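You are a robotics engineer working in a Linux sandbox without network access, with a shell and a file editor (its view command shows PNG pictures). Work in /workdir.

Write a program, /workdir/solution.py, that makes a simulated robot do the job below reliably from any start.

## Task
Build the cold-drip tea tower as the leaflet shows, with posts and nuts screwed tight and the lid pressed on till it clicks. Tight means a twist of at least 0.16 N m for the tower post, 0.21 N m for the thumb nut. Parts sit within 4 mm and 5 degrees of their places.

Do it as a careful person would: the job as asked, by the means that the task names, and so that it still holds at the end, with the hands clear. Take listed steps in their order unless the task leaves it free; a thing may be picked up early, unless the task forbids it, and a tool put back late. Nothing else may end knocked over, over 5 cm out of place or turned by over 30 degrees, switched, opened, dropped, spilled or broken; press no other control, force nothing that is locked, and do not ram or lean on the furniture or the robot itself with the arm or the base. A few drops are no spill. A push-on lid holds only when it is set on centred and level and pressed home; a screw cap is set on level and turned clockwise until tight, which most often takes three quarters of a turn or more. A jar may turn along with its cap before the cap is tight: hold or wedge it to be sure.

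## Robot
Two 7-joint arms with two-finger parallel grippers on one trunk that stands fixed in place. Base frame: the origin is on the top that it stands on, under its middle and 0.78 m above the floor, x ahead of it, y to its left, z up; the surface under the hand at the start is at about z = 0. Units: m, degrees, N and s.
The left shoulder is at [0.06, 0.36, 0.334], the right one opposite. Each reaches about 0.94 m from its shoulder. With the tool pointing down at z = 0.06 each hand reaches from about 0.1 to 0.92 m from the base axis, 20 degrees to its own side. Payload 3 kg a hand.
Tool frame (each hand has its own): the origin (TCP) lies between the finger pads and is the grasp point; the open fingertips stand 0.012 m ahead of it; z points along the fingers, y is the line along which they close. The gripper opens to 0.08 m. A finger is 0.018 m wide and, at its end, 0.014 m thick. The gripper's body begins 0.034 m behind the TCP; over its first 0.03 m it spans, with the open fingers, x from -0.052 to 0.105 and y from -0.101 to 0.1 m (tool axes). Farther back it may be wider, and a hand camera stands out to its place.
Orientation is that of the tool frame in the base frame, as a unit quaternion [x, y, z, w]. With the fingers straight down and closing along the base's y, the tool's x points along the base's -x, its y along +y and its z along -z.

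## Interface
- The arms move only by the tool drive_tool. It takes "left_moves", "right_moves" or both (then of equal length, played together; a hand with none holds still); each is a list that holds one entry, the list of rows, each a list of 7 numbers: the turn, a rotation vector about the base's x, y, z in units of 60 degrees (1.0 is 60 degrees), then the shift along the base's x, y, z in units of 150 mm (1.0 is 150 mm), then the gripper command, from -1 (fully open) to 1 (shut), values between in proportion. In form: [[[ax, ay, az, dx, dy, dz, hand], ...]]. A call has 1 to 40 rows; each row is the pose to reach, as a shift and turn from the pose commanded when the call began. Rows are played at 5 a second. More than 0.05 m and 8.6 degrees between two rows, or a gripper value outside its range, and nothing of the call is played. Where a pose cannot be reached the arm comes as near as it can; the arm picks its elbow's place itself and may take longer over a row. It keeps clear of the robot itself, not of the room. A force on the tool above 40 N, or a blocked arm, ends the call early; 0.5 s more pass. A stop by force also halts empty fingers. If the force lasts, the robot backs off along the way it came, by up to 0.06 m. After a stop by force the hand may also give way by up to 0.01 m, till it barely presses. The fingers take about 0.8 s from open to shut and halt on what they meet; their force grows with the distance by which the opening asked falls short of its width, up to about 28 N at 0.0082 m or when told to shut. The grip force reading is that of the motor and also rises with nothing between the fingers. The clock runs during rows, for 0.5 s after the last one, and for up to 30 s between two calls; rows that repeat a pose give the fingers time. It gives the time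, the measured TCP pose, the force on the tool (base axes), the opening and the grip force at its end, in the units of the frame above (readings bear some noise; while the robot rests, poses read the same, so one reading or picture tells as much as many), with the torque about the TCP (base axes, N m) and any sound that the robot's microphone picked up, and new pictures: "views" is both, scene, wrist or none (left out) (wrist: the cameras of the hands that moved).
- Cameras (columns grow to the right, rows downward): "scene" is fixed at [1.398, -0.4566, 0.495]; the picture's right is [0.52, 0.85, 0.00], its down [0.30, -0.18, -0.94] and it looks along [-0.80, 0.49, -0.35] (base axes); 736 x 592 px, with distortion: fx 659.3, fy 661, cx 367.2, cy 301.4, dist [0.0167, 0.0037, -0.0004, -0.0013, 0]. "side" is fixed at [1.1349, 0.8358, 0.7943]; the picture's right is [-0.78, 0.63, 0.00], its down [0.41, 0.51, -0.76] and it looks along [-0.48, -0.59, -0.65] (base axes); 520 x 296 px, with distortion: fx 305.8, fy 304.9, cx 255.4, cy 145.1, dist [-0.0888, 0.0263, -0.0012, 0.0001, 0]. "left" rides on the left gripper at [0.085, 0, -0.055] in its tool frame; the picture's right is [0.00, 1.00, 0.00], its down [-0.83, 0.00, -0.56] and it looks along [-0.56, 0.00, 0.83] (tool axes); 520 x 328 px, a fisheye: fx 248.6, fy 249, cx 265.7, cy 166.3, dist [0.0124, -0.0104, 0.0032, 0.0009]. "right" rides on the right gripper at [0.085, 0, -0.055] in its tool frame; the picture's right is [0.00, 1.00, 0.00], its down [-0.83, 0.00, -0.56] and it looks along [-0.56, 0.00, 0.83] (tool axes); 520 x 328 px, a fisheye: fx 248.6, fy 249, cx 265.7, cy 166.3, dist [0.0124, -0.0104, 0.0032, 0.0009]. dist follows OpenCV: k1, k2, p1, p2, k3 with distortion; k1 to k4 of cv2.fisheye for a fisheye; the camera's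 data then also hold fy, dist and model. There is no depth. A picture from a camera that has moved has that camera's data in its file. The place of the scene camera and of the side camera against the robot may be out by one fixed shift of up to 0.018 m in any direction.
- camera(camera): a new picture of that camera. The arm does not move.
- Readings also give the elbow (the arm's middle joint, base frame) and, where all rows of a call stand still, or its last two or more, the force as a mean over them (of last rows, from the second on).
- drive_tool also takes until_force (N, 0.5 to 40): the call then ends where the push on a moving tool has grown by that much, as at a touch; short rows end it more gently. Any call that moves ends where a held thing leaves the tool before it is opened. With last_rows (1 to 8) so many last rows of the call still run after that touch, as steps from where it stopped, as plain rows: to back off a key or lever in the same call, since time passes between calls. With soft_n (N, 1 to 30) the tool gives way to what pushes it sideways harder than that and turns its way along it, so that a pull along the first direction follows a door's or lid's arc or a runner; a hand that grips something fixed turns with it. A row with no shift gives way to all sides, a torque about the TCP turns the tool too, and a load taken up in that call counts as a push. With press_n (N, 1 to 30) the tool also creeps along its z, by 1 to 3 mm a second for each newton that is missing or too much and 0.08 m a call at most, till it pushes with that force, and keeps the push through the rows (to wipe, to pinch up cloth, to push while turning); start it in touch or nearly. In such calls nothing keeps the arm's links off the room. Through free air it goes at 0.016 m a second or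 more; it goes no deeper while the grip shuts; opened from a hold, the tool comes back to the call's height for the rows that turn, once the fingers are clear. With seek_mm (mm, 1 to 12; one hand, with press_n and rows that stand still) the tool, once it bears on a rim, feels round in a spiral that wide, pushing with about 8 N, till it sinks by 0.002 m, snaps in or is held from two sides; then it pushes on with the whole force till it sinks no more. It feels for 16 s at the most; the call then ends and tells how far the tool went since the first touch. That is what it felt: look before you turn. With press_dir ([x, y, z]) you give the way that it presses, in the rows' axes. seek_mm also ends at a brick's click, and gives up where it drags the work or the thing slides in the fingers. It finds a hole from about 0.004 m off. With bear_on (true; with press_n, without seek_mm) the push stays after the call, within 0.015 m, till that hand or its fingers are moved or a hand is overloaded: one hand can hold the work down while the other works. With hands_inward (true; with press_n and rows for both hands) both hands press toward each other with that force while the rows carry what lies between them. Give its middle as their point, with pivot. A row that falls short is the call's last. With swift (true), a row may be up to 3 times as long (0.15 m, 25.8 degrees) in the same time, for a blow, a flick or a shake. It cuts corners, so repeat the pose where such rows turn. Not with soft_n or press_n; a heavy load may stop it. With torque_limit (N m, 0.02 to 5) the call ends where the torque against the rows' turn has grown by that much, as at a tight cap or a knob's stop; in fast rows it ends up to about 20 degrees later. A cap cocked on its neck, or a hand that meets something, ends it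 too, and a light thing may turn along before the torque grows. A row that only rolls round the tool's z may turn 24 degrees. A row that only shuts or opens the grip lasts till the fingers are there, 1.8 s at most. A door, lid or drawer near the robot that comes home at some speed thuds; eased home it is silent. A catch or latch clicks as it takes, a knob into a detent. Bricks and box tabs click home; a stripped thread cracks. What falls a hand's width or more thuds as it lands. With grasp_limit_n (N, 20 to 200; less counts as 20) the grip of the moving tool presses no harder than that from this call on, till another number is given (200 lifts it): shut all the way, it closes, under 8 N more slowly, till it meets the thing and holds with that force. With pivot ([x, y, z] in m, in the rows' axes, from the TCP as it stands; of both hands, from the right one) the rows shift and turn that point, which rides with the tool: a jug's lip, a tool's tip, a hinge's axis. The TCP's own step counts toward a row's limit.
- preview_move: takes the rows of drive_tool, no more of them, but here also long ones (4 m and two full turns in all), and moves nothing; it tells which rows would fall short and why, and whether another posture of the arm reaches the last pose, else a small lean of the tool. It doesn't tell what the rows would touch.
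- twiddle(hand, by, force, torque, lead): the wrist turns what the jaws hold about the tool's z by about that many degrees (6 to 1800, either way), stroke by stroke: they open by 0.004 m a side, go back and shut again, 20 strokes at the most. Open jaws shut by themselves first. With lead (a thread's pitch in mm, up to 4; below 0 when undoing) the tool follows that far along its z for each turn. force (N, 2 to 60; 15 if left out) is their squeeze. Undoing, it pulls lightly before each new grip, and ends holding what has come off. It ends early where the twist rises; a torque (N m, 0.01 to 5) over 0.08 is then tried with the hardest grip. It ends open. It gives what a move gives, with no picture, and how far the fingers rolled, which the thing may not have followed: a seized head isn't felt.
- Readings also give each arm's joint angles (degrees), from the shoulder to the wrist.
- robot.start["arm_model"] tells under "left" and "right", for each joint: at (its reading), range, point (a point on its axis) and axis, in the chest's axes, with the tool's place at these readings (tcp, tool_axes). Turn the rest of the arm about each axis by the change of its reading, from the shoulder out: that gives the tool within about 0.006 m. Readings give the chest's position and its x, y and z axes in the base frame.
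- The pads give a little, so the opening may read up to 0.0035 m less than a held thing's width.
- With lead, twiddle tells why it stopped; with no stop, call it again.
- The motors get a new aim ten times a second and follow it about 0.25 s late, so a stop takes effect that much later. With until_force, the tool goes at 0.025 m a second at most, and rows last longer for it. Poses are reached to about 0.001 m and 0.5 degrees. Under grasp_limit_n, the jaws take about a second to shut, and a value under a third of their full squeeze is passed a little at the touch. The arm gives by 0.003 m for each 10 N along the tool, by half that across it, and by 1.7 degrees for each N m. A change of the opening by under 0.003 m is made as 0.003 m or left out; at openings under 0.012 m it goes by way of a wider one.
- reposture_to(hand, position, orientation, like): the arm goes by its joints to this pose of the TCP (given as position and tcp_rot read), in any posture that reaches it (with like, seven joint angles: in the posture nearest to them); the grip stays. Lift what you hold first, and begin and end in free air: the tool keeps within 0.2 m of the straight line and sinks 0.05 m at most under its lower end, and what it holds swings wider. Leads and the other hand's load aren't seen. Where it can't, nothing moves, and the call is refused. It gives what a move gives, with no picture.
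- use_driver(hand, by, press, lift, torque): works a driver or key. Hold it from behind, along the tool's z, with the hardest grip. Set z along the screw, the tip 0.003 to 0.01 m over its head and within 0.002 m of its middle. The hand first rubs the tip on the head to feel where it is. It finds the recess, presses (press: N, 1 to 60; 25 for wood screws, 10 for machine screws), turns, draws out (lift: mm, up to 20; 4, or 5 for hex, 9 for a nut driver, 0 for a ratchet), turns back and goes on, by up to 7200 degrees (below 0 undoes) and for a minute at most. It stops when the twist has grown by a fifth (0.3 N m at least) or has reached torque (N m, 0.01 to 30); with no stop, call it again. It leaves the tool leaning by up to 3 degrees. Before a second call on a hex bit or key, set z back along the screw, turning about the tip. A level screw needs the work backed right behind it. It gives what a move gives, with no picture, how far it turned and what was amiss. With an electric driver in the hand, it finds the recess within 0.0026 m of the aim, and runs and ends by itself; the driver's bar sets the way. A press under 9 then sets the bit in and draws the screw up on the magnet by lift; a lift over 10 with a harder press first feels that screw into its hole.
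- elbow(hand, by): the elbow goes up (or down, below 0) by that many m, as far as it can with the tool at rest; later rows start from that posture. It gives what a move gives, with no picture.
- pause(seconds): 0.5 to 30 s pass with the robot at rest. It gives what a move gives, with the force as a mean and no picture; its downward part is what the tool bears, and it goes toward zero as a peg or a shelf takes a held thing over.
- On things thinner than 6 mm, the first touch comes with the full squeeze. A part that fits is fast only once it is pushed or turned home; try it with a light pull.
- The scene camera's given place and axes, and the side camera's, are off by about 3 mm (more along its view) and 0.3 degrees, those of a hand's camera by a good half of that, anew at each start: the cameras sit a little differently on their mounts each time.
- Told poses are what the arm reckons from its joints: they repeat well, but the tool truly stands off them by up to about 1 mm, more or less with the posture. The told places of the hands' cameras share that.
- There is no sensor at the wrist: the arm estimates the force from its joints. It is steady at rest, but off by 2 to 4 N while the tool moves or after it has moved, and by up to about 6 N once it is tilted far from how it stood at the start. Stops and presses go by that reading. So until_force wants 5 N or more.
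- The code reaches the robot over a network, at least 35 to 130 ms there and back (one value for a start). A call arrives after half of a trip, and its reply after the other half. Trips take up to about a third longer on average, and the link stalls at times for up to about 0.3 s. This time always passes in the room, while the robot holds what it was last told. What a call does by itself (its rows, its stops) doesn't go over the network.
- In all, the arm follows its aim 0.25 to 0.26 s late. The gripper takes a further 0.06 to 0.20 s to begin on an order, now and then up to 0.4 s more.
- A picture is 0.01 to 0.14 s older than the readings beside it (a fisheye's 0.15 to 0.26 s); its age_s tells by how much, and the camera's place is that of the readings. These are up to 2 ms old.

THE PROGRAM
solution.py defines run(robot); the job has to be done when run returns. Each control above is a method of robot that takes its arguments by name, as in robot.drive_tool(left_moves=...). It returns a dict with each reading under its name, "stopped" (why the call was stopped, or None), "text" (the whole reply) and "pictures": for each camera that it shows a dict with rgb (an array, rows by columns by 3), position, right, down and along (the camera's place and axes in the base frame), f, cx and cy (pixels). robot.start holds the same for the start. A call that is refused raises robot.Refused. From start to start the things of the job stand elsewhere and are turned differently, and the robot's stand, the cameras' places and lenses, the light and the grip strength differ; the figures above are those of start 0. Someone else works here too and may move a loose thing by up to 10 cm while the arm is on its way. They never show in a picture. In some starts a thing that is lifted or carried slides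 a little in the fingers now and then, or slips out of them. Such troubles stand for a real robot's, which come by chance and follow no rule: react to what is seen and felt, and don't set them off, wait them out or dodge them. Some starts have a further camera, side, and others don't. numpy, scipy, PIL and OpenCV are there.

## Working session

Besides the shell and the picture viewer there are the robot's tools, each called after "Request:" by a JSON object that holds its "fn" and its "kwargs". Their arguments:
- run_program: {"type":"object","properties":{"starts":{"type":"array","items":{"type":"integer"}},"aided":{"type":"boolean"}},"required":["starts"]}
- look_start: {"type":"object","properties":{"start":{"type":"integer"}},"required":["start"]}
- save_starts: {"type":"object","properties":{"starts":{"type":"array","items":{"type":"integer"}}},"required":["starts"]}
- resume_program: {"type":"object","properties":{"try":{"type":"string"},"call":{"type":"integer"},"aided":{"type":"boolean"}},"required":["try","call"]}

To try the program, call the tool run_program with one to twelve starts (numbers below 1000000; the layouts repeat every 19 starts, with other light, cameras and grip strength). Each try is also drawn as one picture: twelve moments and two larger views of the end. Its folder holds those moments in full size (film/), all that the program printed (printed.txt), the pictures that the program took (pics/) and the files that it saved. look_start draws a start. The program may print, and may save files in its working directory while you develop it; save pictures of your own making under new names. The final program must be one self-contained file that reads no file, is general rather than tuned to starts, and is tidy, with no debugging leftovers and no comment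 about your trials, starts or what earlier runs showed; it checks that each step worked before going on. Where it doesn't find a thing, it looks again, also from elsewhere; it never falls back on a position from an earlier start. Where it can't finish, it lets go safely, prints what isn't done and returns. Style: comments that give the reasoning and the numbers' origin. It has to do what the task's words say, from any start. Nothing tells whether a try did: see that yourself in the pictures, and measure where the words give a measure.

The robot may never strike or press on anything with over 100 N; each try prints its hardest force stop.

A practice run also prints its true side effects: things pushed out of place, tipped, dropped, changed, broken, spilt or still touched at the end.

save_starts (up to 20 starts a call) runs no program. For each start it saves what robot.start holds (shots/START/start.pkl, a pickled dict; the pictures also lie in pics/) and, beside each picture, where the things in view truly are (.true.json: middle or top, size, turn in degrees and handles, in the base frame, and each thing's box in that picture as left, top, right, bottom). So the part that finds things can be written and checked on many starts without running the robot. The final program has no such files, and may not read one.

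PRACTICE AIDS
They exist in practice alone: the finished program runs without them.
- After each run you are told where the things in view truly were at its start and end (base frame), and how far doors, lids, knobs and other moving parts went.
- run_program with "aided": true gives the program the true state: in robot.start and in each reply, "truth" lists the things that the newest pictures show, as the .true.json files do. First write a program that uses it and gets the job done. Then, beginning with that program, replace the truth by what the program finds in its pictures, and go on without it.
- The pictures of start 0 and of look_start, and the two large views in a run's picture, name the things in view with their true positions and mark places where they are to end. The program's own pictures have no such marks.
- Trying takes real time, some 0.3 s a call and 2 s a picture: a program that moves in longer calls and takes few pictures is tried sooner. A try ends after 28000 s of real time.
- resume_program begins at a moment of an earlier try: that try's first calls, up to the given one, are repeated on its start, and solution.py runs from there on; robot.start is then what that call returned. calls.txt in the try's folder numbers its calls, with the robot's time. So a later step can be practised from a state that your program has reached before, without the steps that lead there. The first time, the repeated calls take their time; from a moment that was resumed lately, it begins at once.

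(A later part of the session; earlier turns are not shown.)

View /workdir/v/a.png

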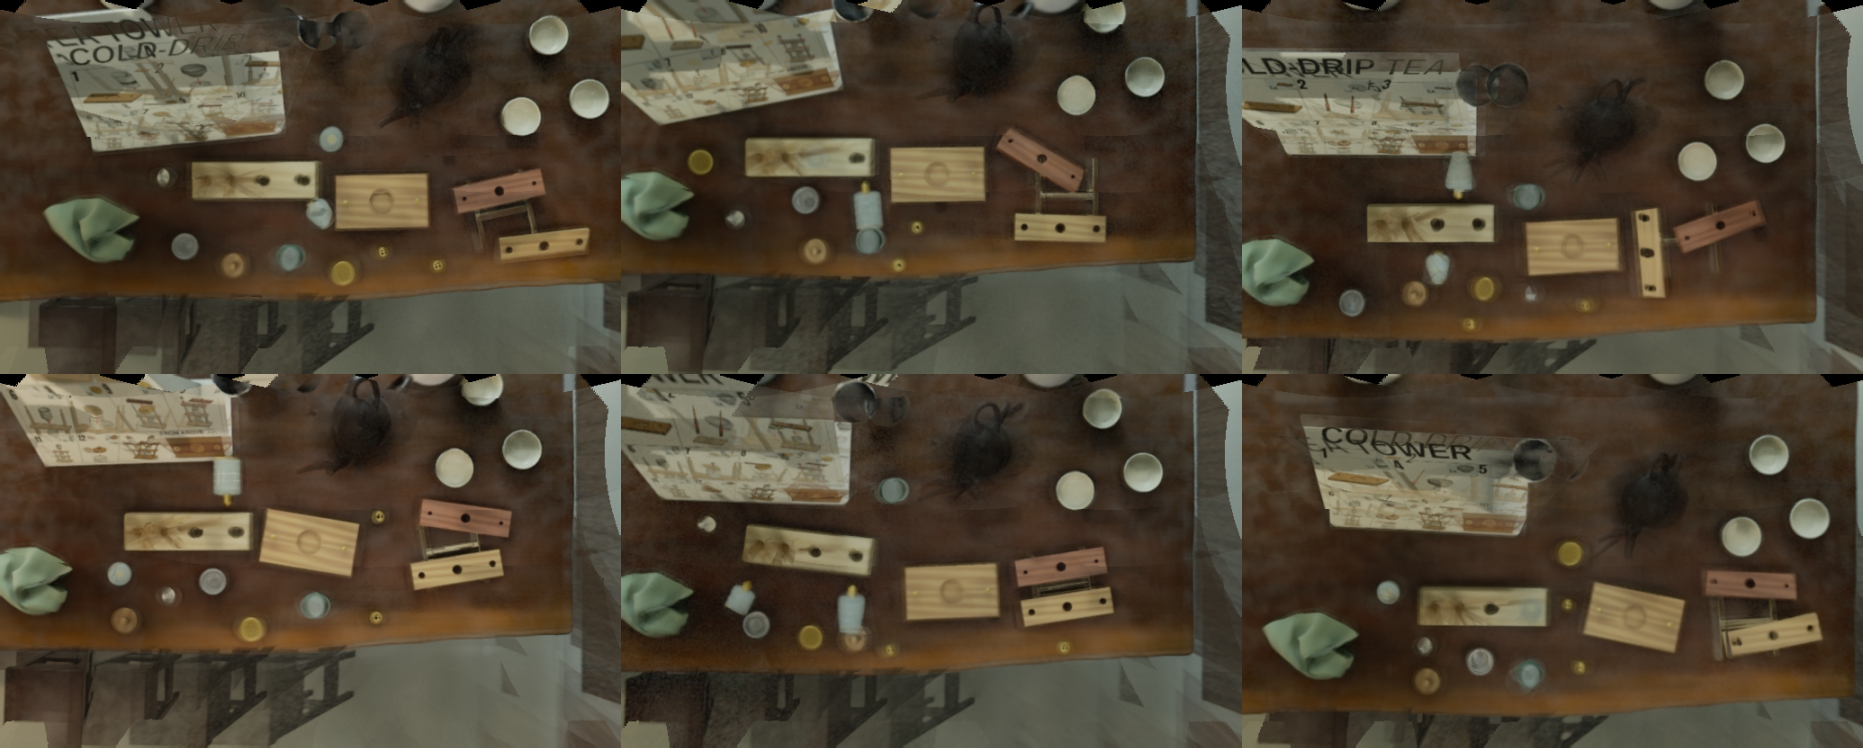

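```bash
cd /workdir && ls -la . src runs
```

```text
.:
total 72
drwxr-xr-x  8 agent agent 4096 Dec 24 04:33 .
drwxr-xr-x 22 root  root  4096 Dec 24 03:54 ..
-rw-r--r--  1 agent agent 1585 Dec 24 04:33 dev.py
-rw-r--r--  1 agent agent  833 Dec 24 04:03 grid.py
-rw-r--r--  1 agent agent  516 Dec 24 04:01 lst.py
-rw-r--r--  1 agent agent 1030 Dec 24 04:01 mont.py
drwxr-xr-x  2 agent agent 4096 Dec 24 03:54 pics
-rw-r--r--  1 agent agent 1800 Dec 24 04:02 probe_lib.py
drwxr-xr-x 15 agent agent 4096 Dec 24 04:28 runs
drwxr-xr-x 21 agent agent 4096 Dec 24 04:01 shots
-rw-r--r--  1 agent agent 3534 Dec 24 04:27 solution.py
drwxr-xr-x  2 agent agent 4096 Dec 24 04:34 src
drwxr-xr-x  3 agent agent 4096 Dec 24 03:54 start0
-rw-r--r--  1 agent agent 1010 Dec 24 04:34 t.py
drwxr-xr-x  2 agent agent 4096 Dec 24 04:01 v
-rw-r--r--  1 agent agent 1440 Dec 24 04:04 vis0.py

runs:
total 60
drwxr-xr-x 15 agent agent 4096 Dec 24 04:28 .
drwxr-xr-x  8 agent agent 4096 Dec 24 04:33 ..
drwxr-xr-x  4 agent agent 4096 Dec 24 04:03 002_start15
drwxr-xr-x  4 agent agent 4096 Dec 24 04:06 003_start19
drwxr-xr-x  4 agent agent 4096 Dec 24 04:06 003_start20
drwxr-xr-x  4 agent agent 4096 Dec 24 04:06 003_start23
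drwxr-xr-x  4 agent agent 4096 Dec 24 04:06 003_start27
drwxr-xr-x  4 agent agent 4096 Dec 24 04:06 003_start31
drwxr-xr-x  4 agent agent 4096 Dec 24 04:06 003_start32
drwxr-xr-x  4 agent agent 4096 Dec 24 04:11 004_start11
drwxr-xr-x  4 agent agent 4096 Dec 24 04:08 004_start15
drwxr-xr-x  4 agent agent 4096 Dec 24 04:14 005_start15
drwxr-xr-x  4 agent agent 4096 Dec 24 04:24 006_start15
drwxr-xr-x  4 agent agent 4096 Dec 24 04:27 007_start15
drwxr-xr-x  4 agent agent 4096 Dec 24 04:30 008_start15

src:
total 40
drwxr-xr-x 2 agent agent  4096 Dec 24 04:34 .
drwxr-xr-x 8 agent agent  4096 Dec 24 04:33 ..
-rw-r--r-- 1 agent agent  2441 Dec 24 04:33 a_head.py
-rw-r--r-- 1 agent agent 10405 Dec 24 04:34 b_shapes.py
-rw-r--r-- 1 agent agent  9986 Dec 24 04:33 c_vision.py
-rw-r--r-- 1 agent agent  3883 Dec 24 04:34 d_search.py
```

```bash
cd /workdir && cat src/a_head.py src/b_shapes.py
```

```text
"""Build the cold-drip tea tower in the order of its leaflet.

Every part has a small solid model. The hand cameras find the parts by fitting
the models' edges to their pictures; the same models keep hand and arm clear
of everything when a grasp is chosen. Each part is looked at again just before
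it is gripped, measured in the fingers together with the tower, set down by
touch, and checked in its place before the next one is fetched.

Lengths are in m, angles in degrees, forces in N; poses are 4 x 4 matrices.
"""
from collections import namedtuple
from dataclasses import dataclass, field
from functools import cached_property
from itertools import product

import cv2
import numpy as np
from scipy.spatial.transform import Rotation

EX, EY, EZ = np.eye(3)


class Failed(Exception):
    """A step did not work; the message says which and why."""


# ---------------------------------------------------------------- poses

def unit(v):
    return v / (np.linalg.norm(v, axis=-1, keepdims=True) + 1e-12)


def shift(x=0.0, y=0.0, z=0.0):
    pose = np.eye(4)
    pose[:3, 3] = x, y, z
    return pose


def turn(rotvec, about=(0.0, 0.0, 0.0)):
    """The motion that turns by a rotation vector (degrees) about a point."""
    pose = np.eye(4)
    pose[:3, :3] = cv2.Rodrigues(np.radians(np.asarray(rotvec, float)))[0]
    pose[:3, 3] = about - pose[:3, :3] @ about
    return pose


def inverse(pose):
    return np.linalg.inv(pose)


def apply(pose, points):
    return np.asarray(points) @ pose[:3, :3].T + pose[:3, 3]


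def turn_between(start, end):
    return Rotation.from_matrix(end[:3, :3] @ start[:3, :3].T).as_rotvec(degrees=True)


def between(start, end, share):
    """The pose at that share of the straight way from start to end."""
    step = share * (end[:3, 3] - start[:3, 3])
    return shift(*step) @ turn(share * turn_between(start, end), start[:3, 3]) @ start


def swing(a, b):
    """The rotation vector of the least turn from direction a to direction b."""
    axis = np.cross(a, b)
    return unit(axis) * np.degrees(np.arctan2(np.linalg.norm(axis), a @ b))


def tilt_of(pose):
    return np.degrees(np.arccos(np.clip(pose[2, 2], -1, 1)))


def heading(v):
    return np.degrees(np.arctan2(v[1], v[0]))


def tool_pose(position, yaw=0.0, pitch=0.0):
    """Fingers down; at yaw 0 the camera is on the robot's side, and pitch raises it."""
    return shift(*position) @ turn(yaw * EZ) @ turn((180 + pitch) * EY)
# ---------------------------------------------------------------- models of the things

# A drum is a cylinder or cone along z; a ring is a circle that shows as an edge.
Drum = namedtuple("Drum", "low high r_low r_high stuff x", defaults=(0.0,))
Box = namedtuple("Box", "low high stuff", defaults=(None,))
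Ring = namedtuple("Ring", "z radius x", defaults=(0.0,))


def circle(ring, step):
    """Points and tangents round a ring."""
    count = int(np.clip(2 * np.pi * ring.radius / step, 12, 120))
    angle = np.arange(count) * 2 * np.pi / count
    out = np.stack([np.cos(angle), np.sin(angle), 0 * angle], 1)
    return out * ring.radius + (ring.x, 0, ring.z), np.cross(EZ, out)


def line(a, b, step):
    """Points and tangents along a straight edge."""
    count = int(np.clip(np.linalg.norm(b - a) / step, 1, 80))
    share = (np.arange(count)[:, None] + 0.5) / count
    return a + share * (b - a), np.tile(unit(b - a), (count, 1))


def lattice(*axes):
    return np.stack(np.meshgrid(*axes, indexing="ij"), -1).reshape(-1, len(axes))


def spaced(low, high, step):
    return np.linspace(low, high, int(np.ceil(abs(high - low) / step)) + 1)


@dataclass(eq=False)
class Shape:
    """A solid whose origin is the middle of its foot, with z up."""
    name: str
    drums: tuple = ()
    boxes: tuple = ()
    rings: tuple = ()

    @cached_property
    def cloud(self):
        """Points that fill the solid, closer together than a finger is thick."""
        points = [lattice(*(spaced(a, b, 0.009) for a, b in zip(box.low, box.high)))
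                  for box in self.boxes]
        for drum in self.drums:
            for z in spaced(drum.low, drum.high, 0.007):
                radius = np.interp(z, drum[:2], drum[2:4])
                radii = spaced(radius, 0, 0.009) if z in drum[:2] else [radius]
                points += [circle(Ring(z, r, drum.x), 0.006)[0] for r in radii]
        return np.concatenate(points)

    @cached_property
    def height(self):
        return self.cloud[:, 2].max()

    @cached_property
    def radius(self):
        return np.hypot(*self.cloud[:, :2].T).max()

    @property
    def is_round(self):
        return not self.boxes

    def hides(self, points, eye, grow=-0.0004):
        """Which points lie behind the solid as seen from eye.

        The solid is shrunk a little by default so that its own edges stay in view.
        """
        ray = points - eye
        ray[np.abs(ray) < 1e-9] = 1e-9
        hidden = np.zeros(len(points), bool)
        for box in self.boxes:
            a, b = (np.subtract(box.low, grow) - eye) / ray, (np.add(box.high, grow) - eye) / ray
            enter, leave = np.minimum(a, b).max(1), np.maximum(a, b).min(1)
            hidden |= np.maximum(enter, 0) < np.minimum(leave, 1)
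        flat = (ray[:, :2] ** 2).sum(1)
        for drum in self.drums:
            off = eye[:2] - (drum.x, 0)
            nearest = -(ray[:, :2] @ off) / flat
            radius = min(drum.r_low, drum.r_high) + grow
            half = np.sqrt(np.maximum(nearest ** 2 - (off @ off - radius ** 2) / flat, 0))
            a, b = (drum.low - grow - eye[2]) / ray[:, 2], (drum.high + grow - eye[2]) / ray[:, 2]
            enter = np.maximum(nearest - half, np.minimum(a, b))
            leave = np.minimum(nearest + half, np.maximum(a, b))
            hidden |= np.maximum(enter, 0) < np.minimum(leave, 1)
        return hidden

    def edges(self, eye, step):
        """Points and tangents of the edges and outlines that show from eye."""
        pieces = [circle(ring, step) for ring in self.rings]
        for drum in self.drums:
            off = eye[:2] - (drum.x, 0)
            distance = np.linalg.norm(off)
            if distance > 1.2 * max(drum.r_low, drum.r_high):
                spread = np.arccos(drum.r_high / distance)
                for angle in np.arctan2(off[1], off[0]) + np.array([-spread, spread]):
                    out = np.array([np.cos(angle), np.sin(angle), 0])
                    pieces.append(line(out * drum.r_low + (drum.x, 0, drum.low),
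                                       out * drum.r_high + (drum.x, 0, drum.high), step))
        for box in self.boxes:
            corners = lattice(*zip(box.low, box.high))
            pieces += [line(corners[i], corners[i | bit], step)
                       for i in range(8) for bit in (1, 2, 4) if not i & bit]
        points, tangents = map(np.concatenate, zip(*pieces))
        shown = ~self.hides(points, eye)
        return points[shown], tangents[shown]

    @cached_property
    def patches(self):
        """Points well inside the faces, by material: where its colour is read."""
        found = {}
        for low, high, stuff in self.boxes:
            top = lattice(*(np.linspace(a + 0.008, b - 0.008, 6) for a, b in zip(low[:2], high[:2])),
                          [high[2]])
            found.setdefault(stuff, []).append(top)
        for drum in self.drums:
            rings = (Ring(drum.high, 0.65 * drum.r_high, drum.x),
                     Ring(drum.low, 0.65 * drum.r_low, drum.x),
                     Ring(np.mean(drum[:2]), np.mean(drum[2:4]), drum.x))
            found.setdefault(drum.stuff, []).extend(circle(ring, 0.005)[0] for ring in rings)
        return {stuff: np.concatenate(points) for stuff, points in found.items() if stuff}


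def turned(name, drums, rings):
    """A round part from sizes in mm: drums (z from, z to, diameters, material), rings (z, diameter)."""
    return Shape(name,
                 drums=tuple(Drum(a / 1000, b / 1000, c / 2000, d / 2000, stuff)
                             for a, b, c, d, stuff in drums),
                 rings=tuple(Ring(z / 1000, d / 2000) for z, d in rings))


def board(length, width, height, stuff=None):
    return (Box((-length / 2, -width / 2, 0), (length / 2, width / 2, height), stuff),)


# The kit's sizes, taken from close pictures and from the gripper's opening on each part.
POST_X = 0.080          # studs and shelf holes lie this far from the middle
BASE_TOP = 0.020
STUD_TOP = 0.034
BLOCK_TOP = 0.034
POST_HOLES, CHAMBER_HOLE, TANK_HOLE = (-0.110, -0.055), 0.015, 0.105    # along the parts block

BASE = Shape("tower base", boxes=board(0.210, 0.120, BASE_TOP, "wood"),
             drums=tuple(Drum(BASE_TOP, STUD_TOP, 0.004, 0.004, None, x) for x in (-POST_X, POST_X)),
             rings=(Ring(BASE_TOP, 0.0285),))
BLOCK = Shape("parts block", boxes=board(0.280, 0.080, BLOCK_TOP, "light wood"),
              rings=(*(Ring(BLOCK_TOP, 0.013, x) for x in POST_HOLES),
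                     *(Ring(BLOCK_TOP, 0.011, x) for x in (CHAMBER_HOLE, TANK_HOLE))))
PALE_SHELF, DARK_SHELF = (
    Shape(name, boxes=board(0.200, 0.058, 0.012, stuff),
          rings=(Ring(0.012, 0.0107), Ring(0.012, hole, -POST_X), Ring(0.012, hole, POST_X)))
    for name, stuff, hole in (("pale shelf", "wood", 0.0077), ("dark shelf", "red wood", 0.0047)))
POST = turned("tower post",
              [(0, 94, 23, 23, "wood"), (94, 194, 14, 14, "wood"), (194, 219, 8, 8, None),
               (219, 221, 8, 6, None)],
              [(0, 23), (94, 23), (194, 14), (221, 6)])
CARAFE = turned("tea carafe",
                [(0, 4, 48, 55, "glass"), (4, 62, 55, 55, "glass")],
                [(3, 54), (22, 55.5), (34, 55.5), (62, 55), (62, 48)])
FUNNEL = turned("steel funnel",
                [(0, 16, 24, 47, None), (16, 27, 58, 58, "steel")],
                [(16, 58), (27, 58), (27, 53)])
CHAMBER, TANK = (
    turned(name,
           [(0, 8, 6, 20, None), (8, 22, 20, 20, "brass"),
            (22, 26, wide - 6, wide, "glass"), (26, top, wide, wide, "glass")],
           [(25, wide - 1), (top - 5, wide + 1), (top - 2.5, wide + 1), (top, wide), (top, wide - 6)])
    for name, wide, top in (("leaf chamber", 52, 72), ("water tank", 58, 104)))
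STONE = turned("filter stone",
               [(0, 6, 42, 42, "white"), (6, 27, 4, 4, None), (27, 37, 12, 12, None)],
               [(1.5, 42), (6, 42), (36, 12)])
SPREADER = turned("drip spreader",
                  [(0, 7, 44, 44, None), (7, 18, 54, 54, "brass")],
                  [(7, 54), (18, 54), (18, 45)])
NUT = turned("thumb nut", [(0, 15, 28, 28, "brass")], [(0, 28), (15, 28), (15, 9)])
LID = turned("tank lid",
             [(0, 8, 51, 51, None), (8, 16, 58, 58, "wood"), (16, 31, 14, 18, None)],
             [(8, 58), (16, 58), (30, 18)])

# Things on the table that the arms must only keep clear of.
TEAPOT = turned("teapot", [(0, 108, 240, 240, None), (108, 135, 80, 80, None)], [(52, 126)])
BEAKER = turned("steel beaker", [(0, 110, 66, 74, None)], [(110, 74)])
LEAFLET = Shape("leaflet", boxes=board(0.420, 0.282, 0.001, "white"))
LEAFLET_LEAN = 70


@dataclass(eq=False)
class Thing:
    shape: Shape
    pose: np.ndarray
    match: float = 0.0      # how well its model agreed with the last pictures, 0 to 1

    @property
    def name(self):
        return self.shape.name

    @property
    def middle(self):
        return self.at(self.shape.height / 2)

    def at(self, z, x=0.0):
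        return apply(self.pose, (x, 0, z))

    def cloud(self):
        return apply(self.pose, self.shape.cloud)

    def moved(self, motion):
        return Thing(self.shape, motion @ self.pose)

    def hides(self, points, eye, **options):
        back = inverse(self.pose)
        return self.shape.hides(apply(back, points), apply(back, eye), **options)


def hand_boxes(opening):
    """The hand as boxes in the tool frame: the fingers first, then the body and what it carries."""
    half = opening / 2
    fingers = [((-0.0095, half, -0.010), (0.0095, half + 0.015, 0.012)),
               ((-0.0105, half + 0.005, -0.022), (0.0105, half + 0.022, -0.010)),
               ((-0.0105, half + 0.008, -0.037), (0.0105, half + 0.030, -0.022))]
    fingers += [((a[0], -b[1], a[2]), (b[0], -a[1], b[2])) for a, b in fingers]
    body = [((-0.022, -0.101, -0.062), (0.022, 0.101, -0.034)),     # palm
            ((-0.030, -0.104, -0.125), (0.030, 0.104, -0.062)),
            ((-0.052, -0.018, -0.092), (-0.020, 0.018, -0.049)),    # box on its back
            ((-0.045, -0.090, -0.165), (0.045, 0.090, -0.112)),     # flange with its handle
            ((0.072, -0.015, -0.090), (0.113, 0.015, -0.046)),      # camera
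            ((0.050, -0.006, -0.100), (0.072, 0.006, -0.074)),      # its strut
            ((0.030, -0.006, -0.110), (0.050, 0.006, -0.087))]
    return tuple(Box(a, b) for a, b in fingers + body)
```

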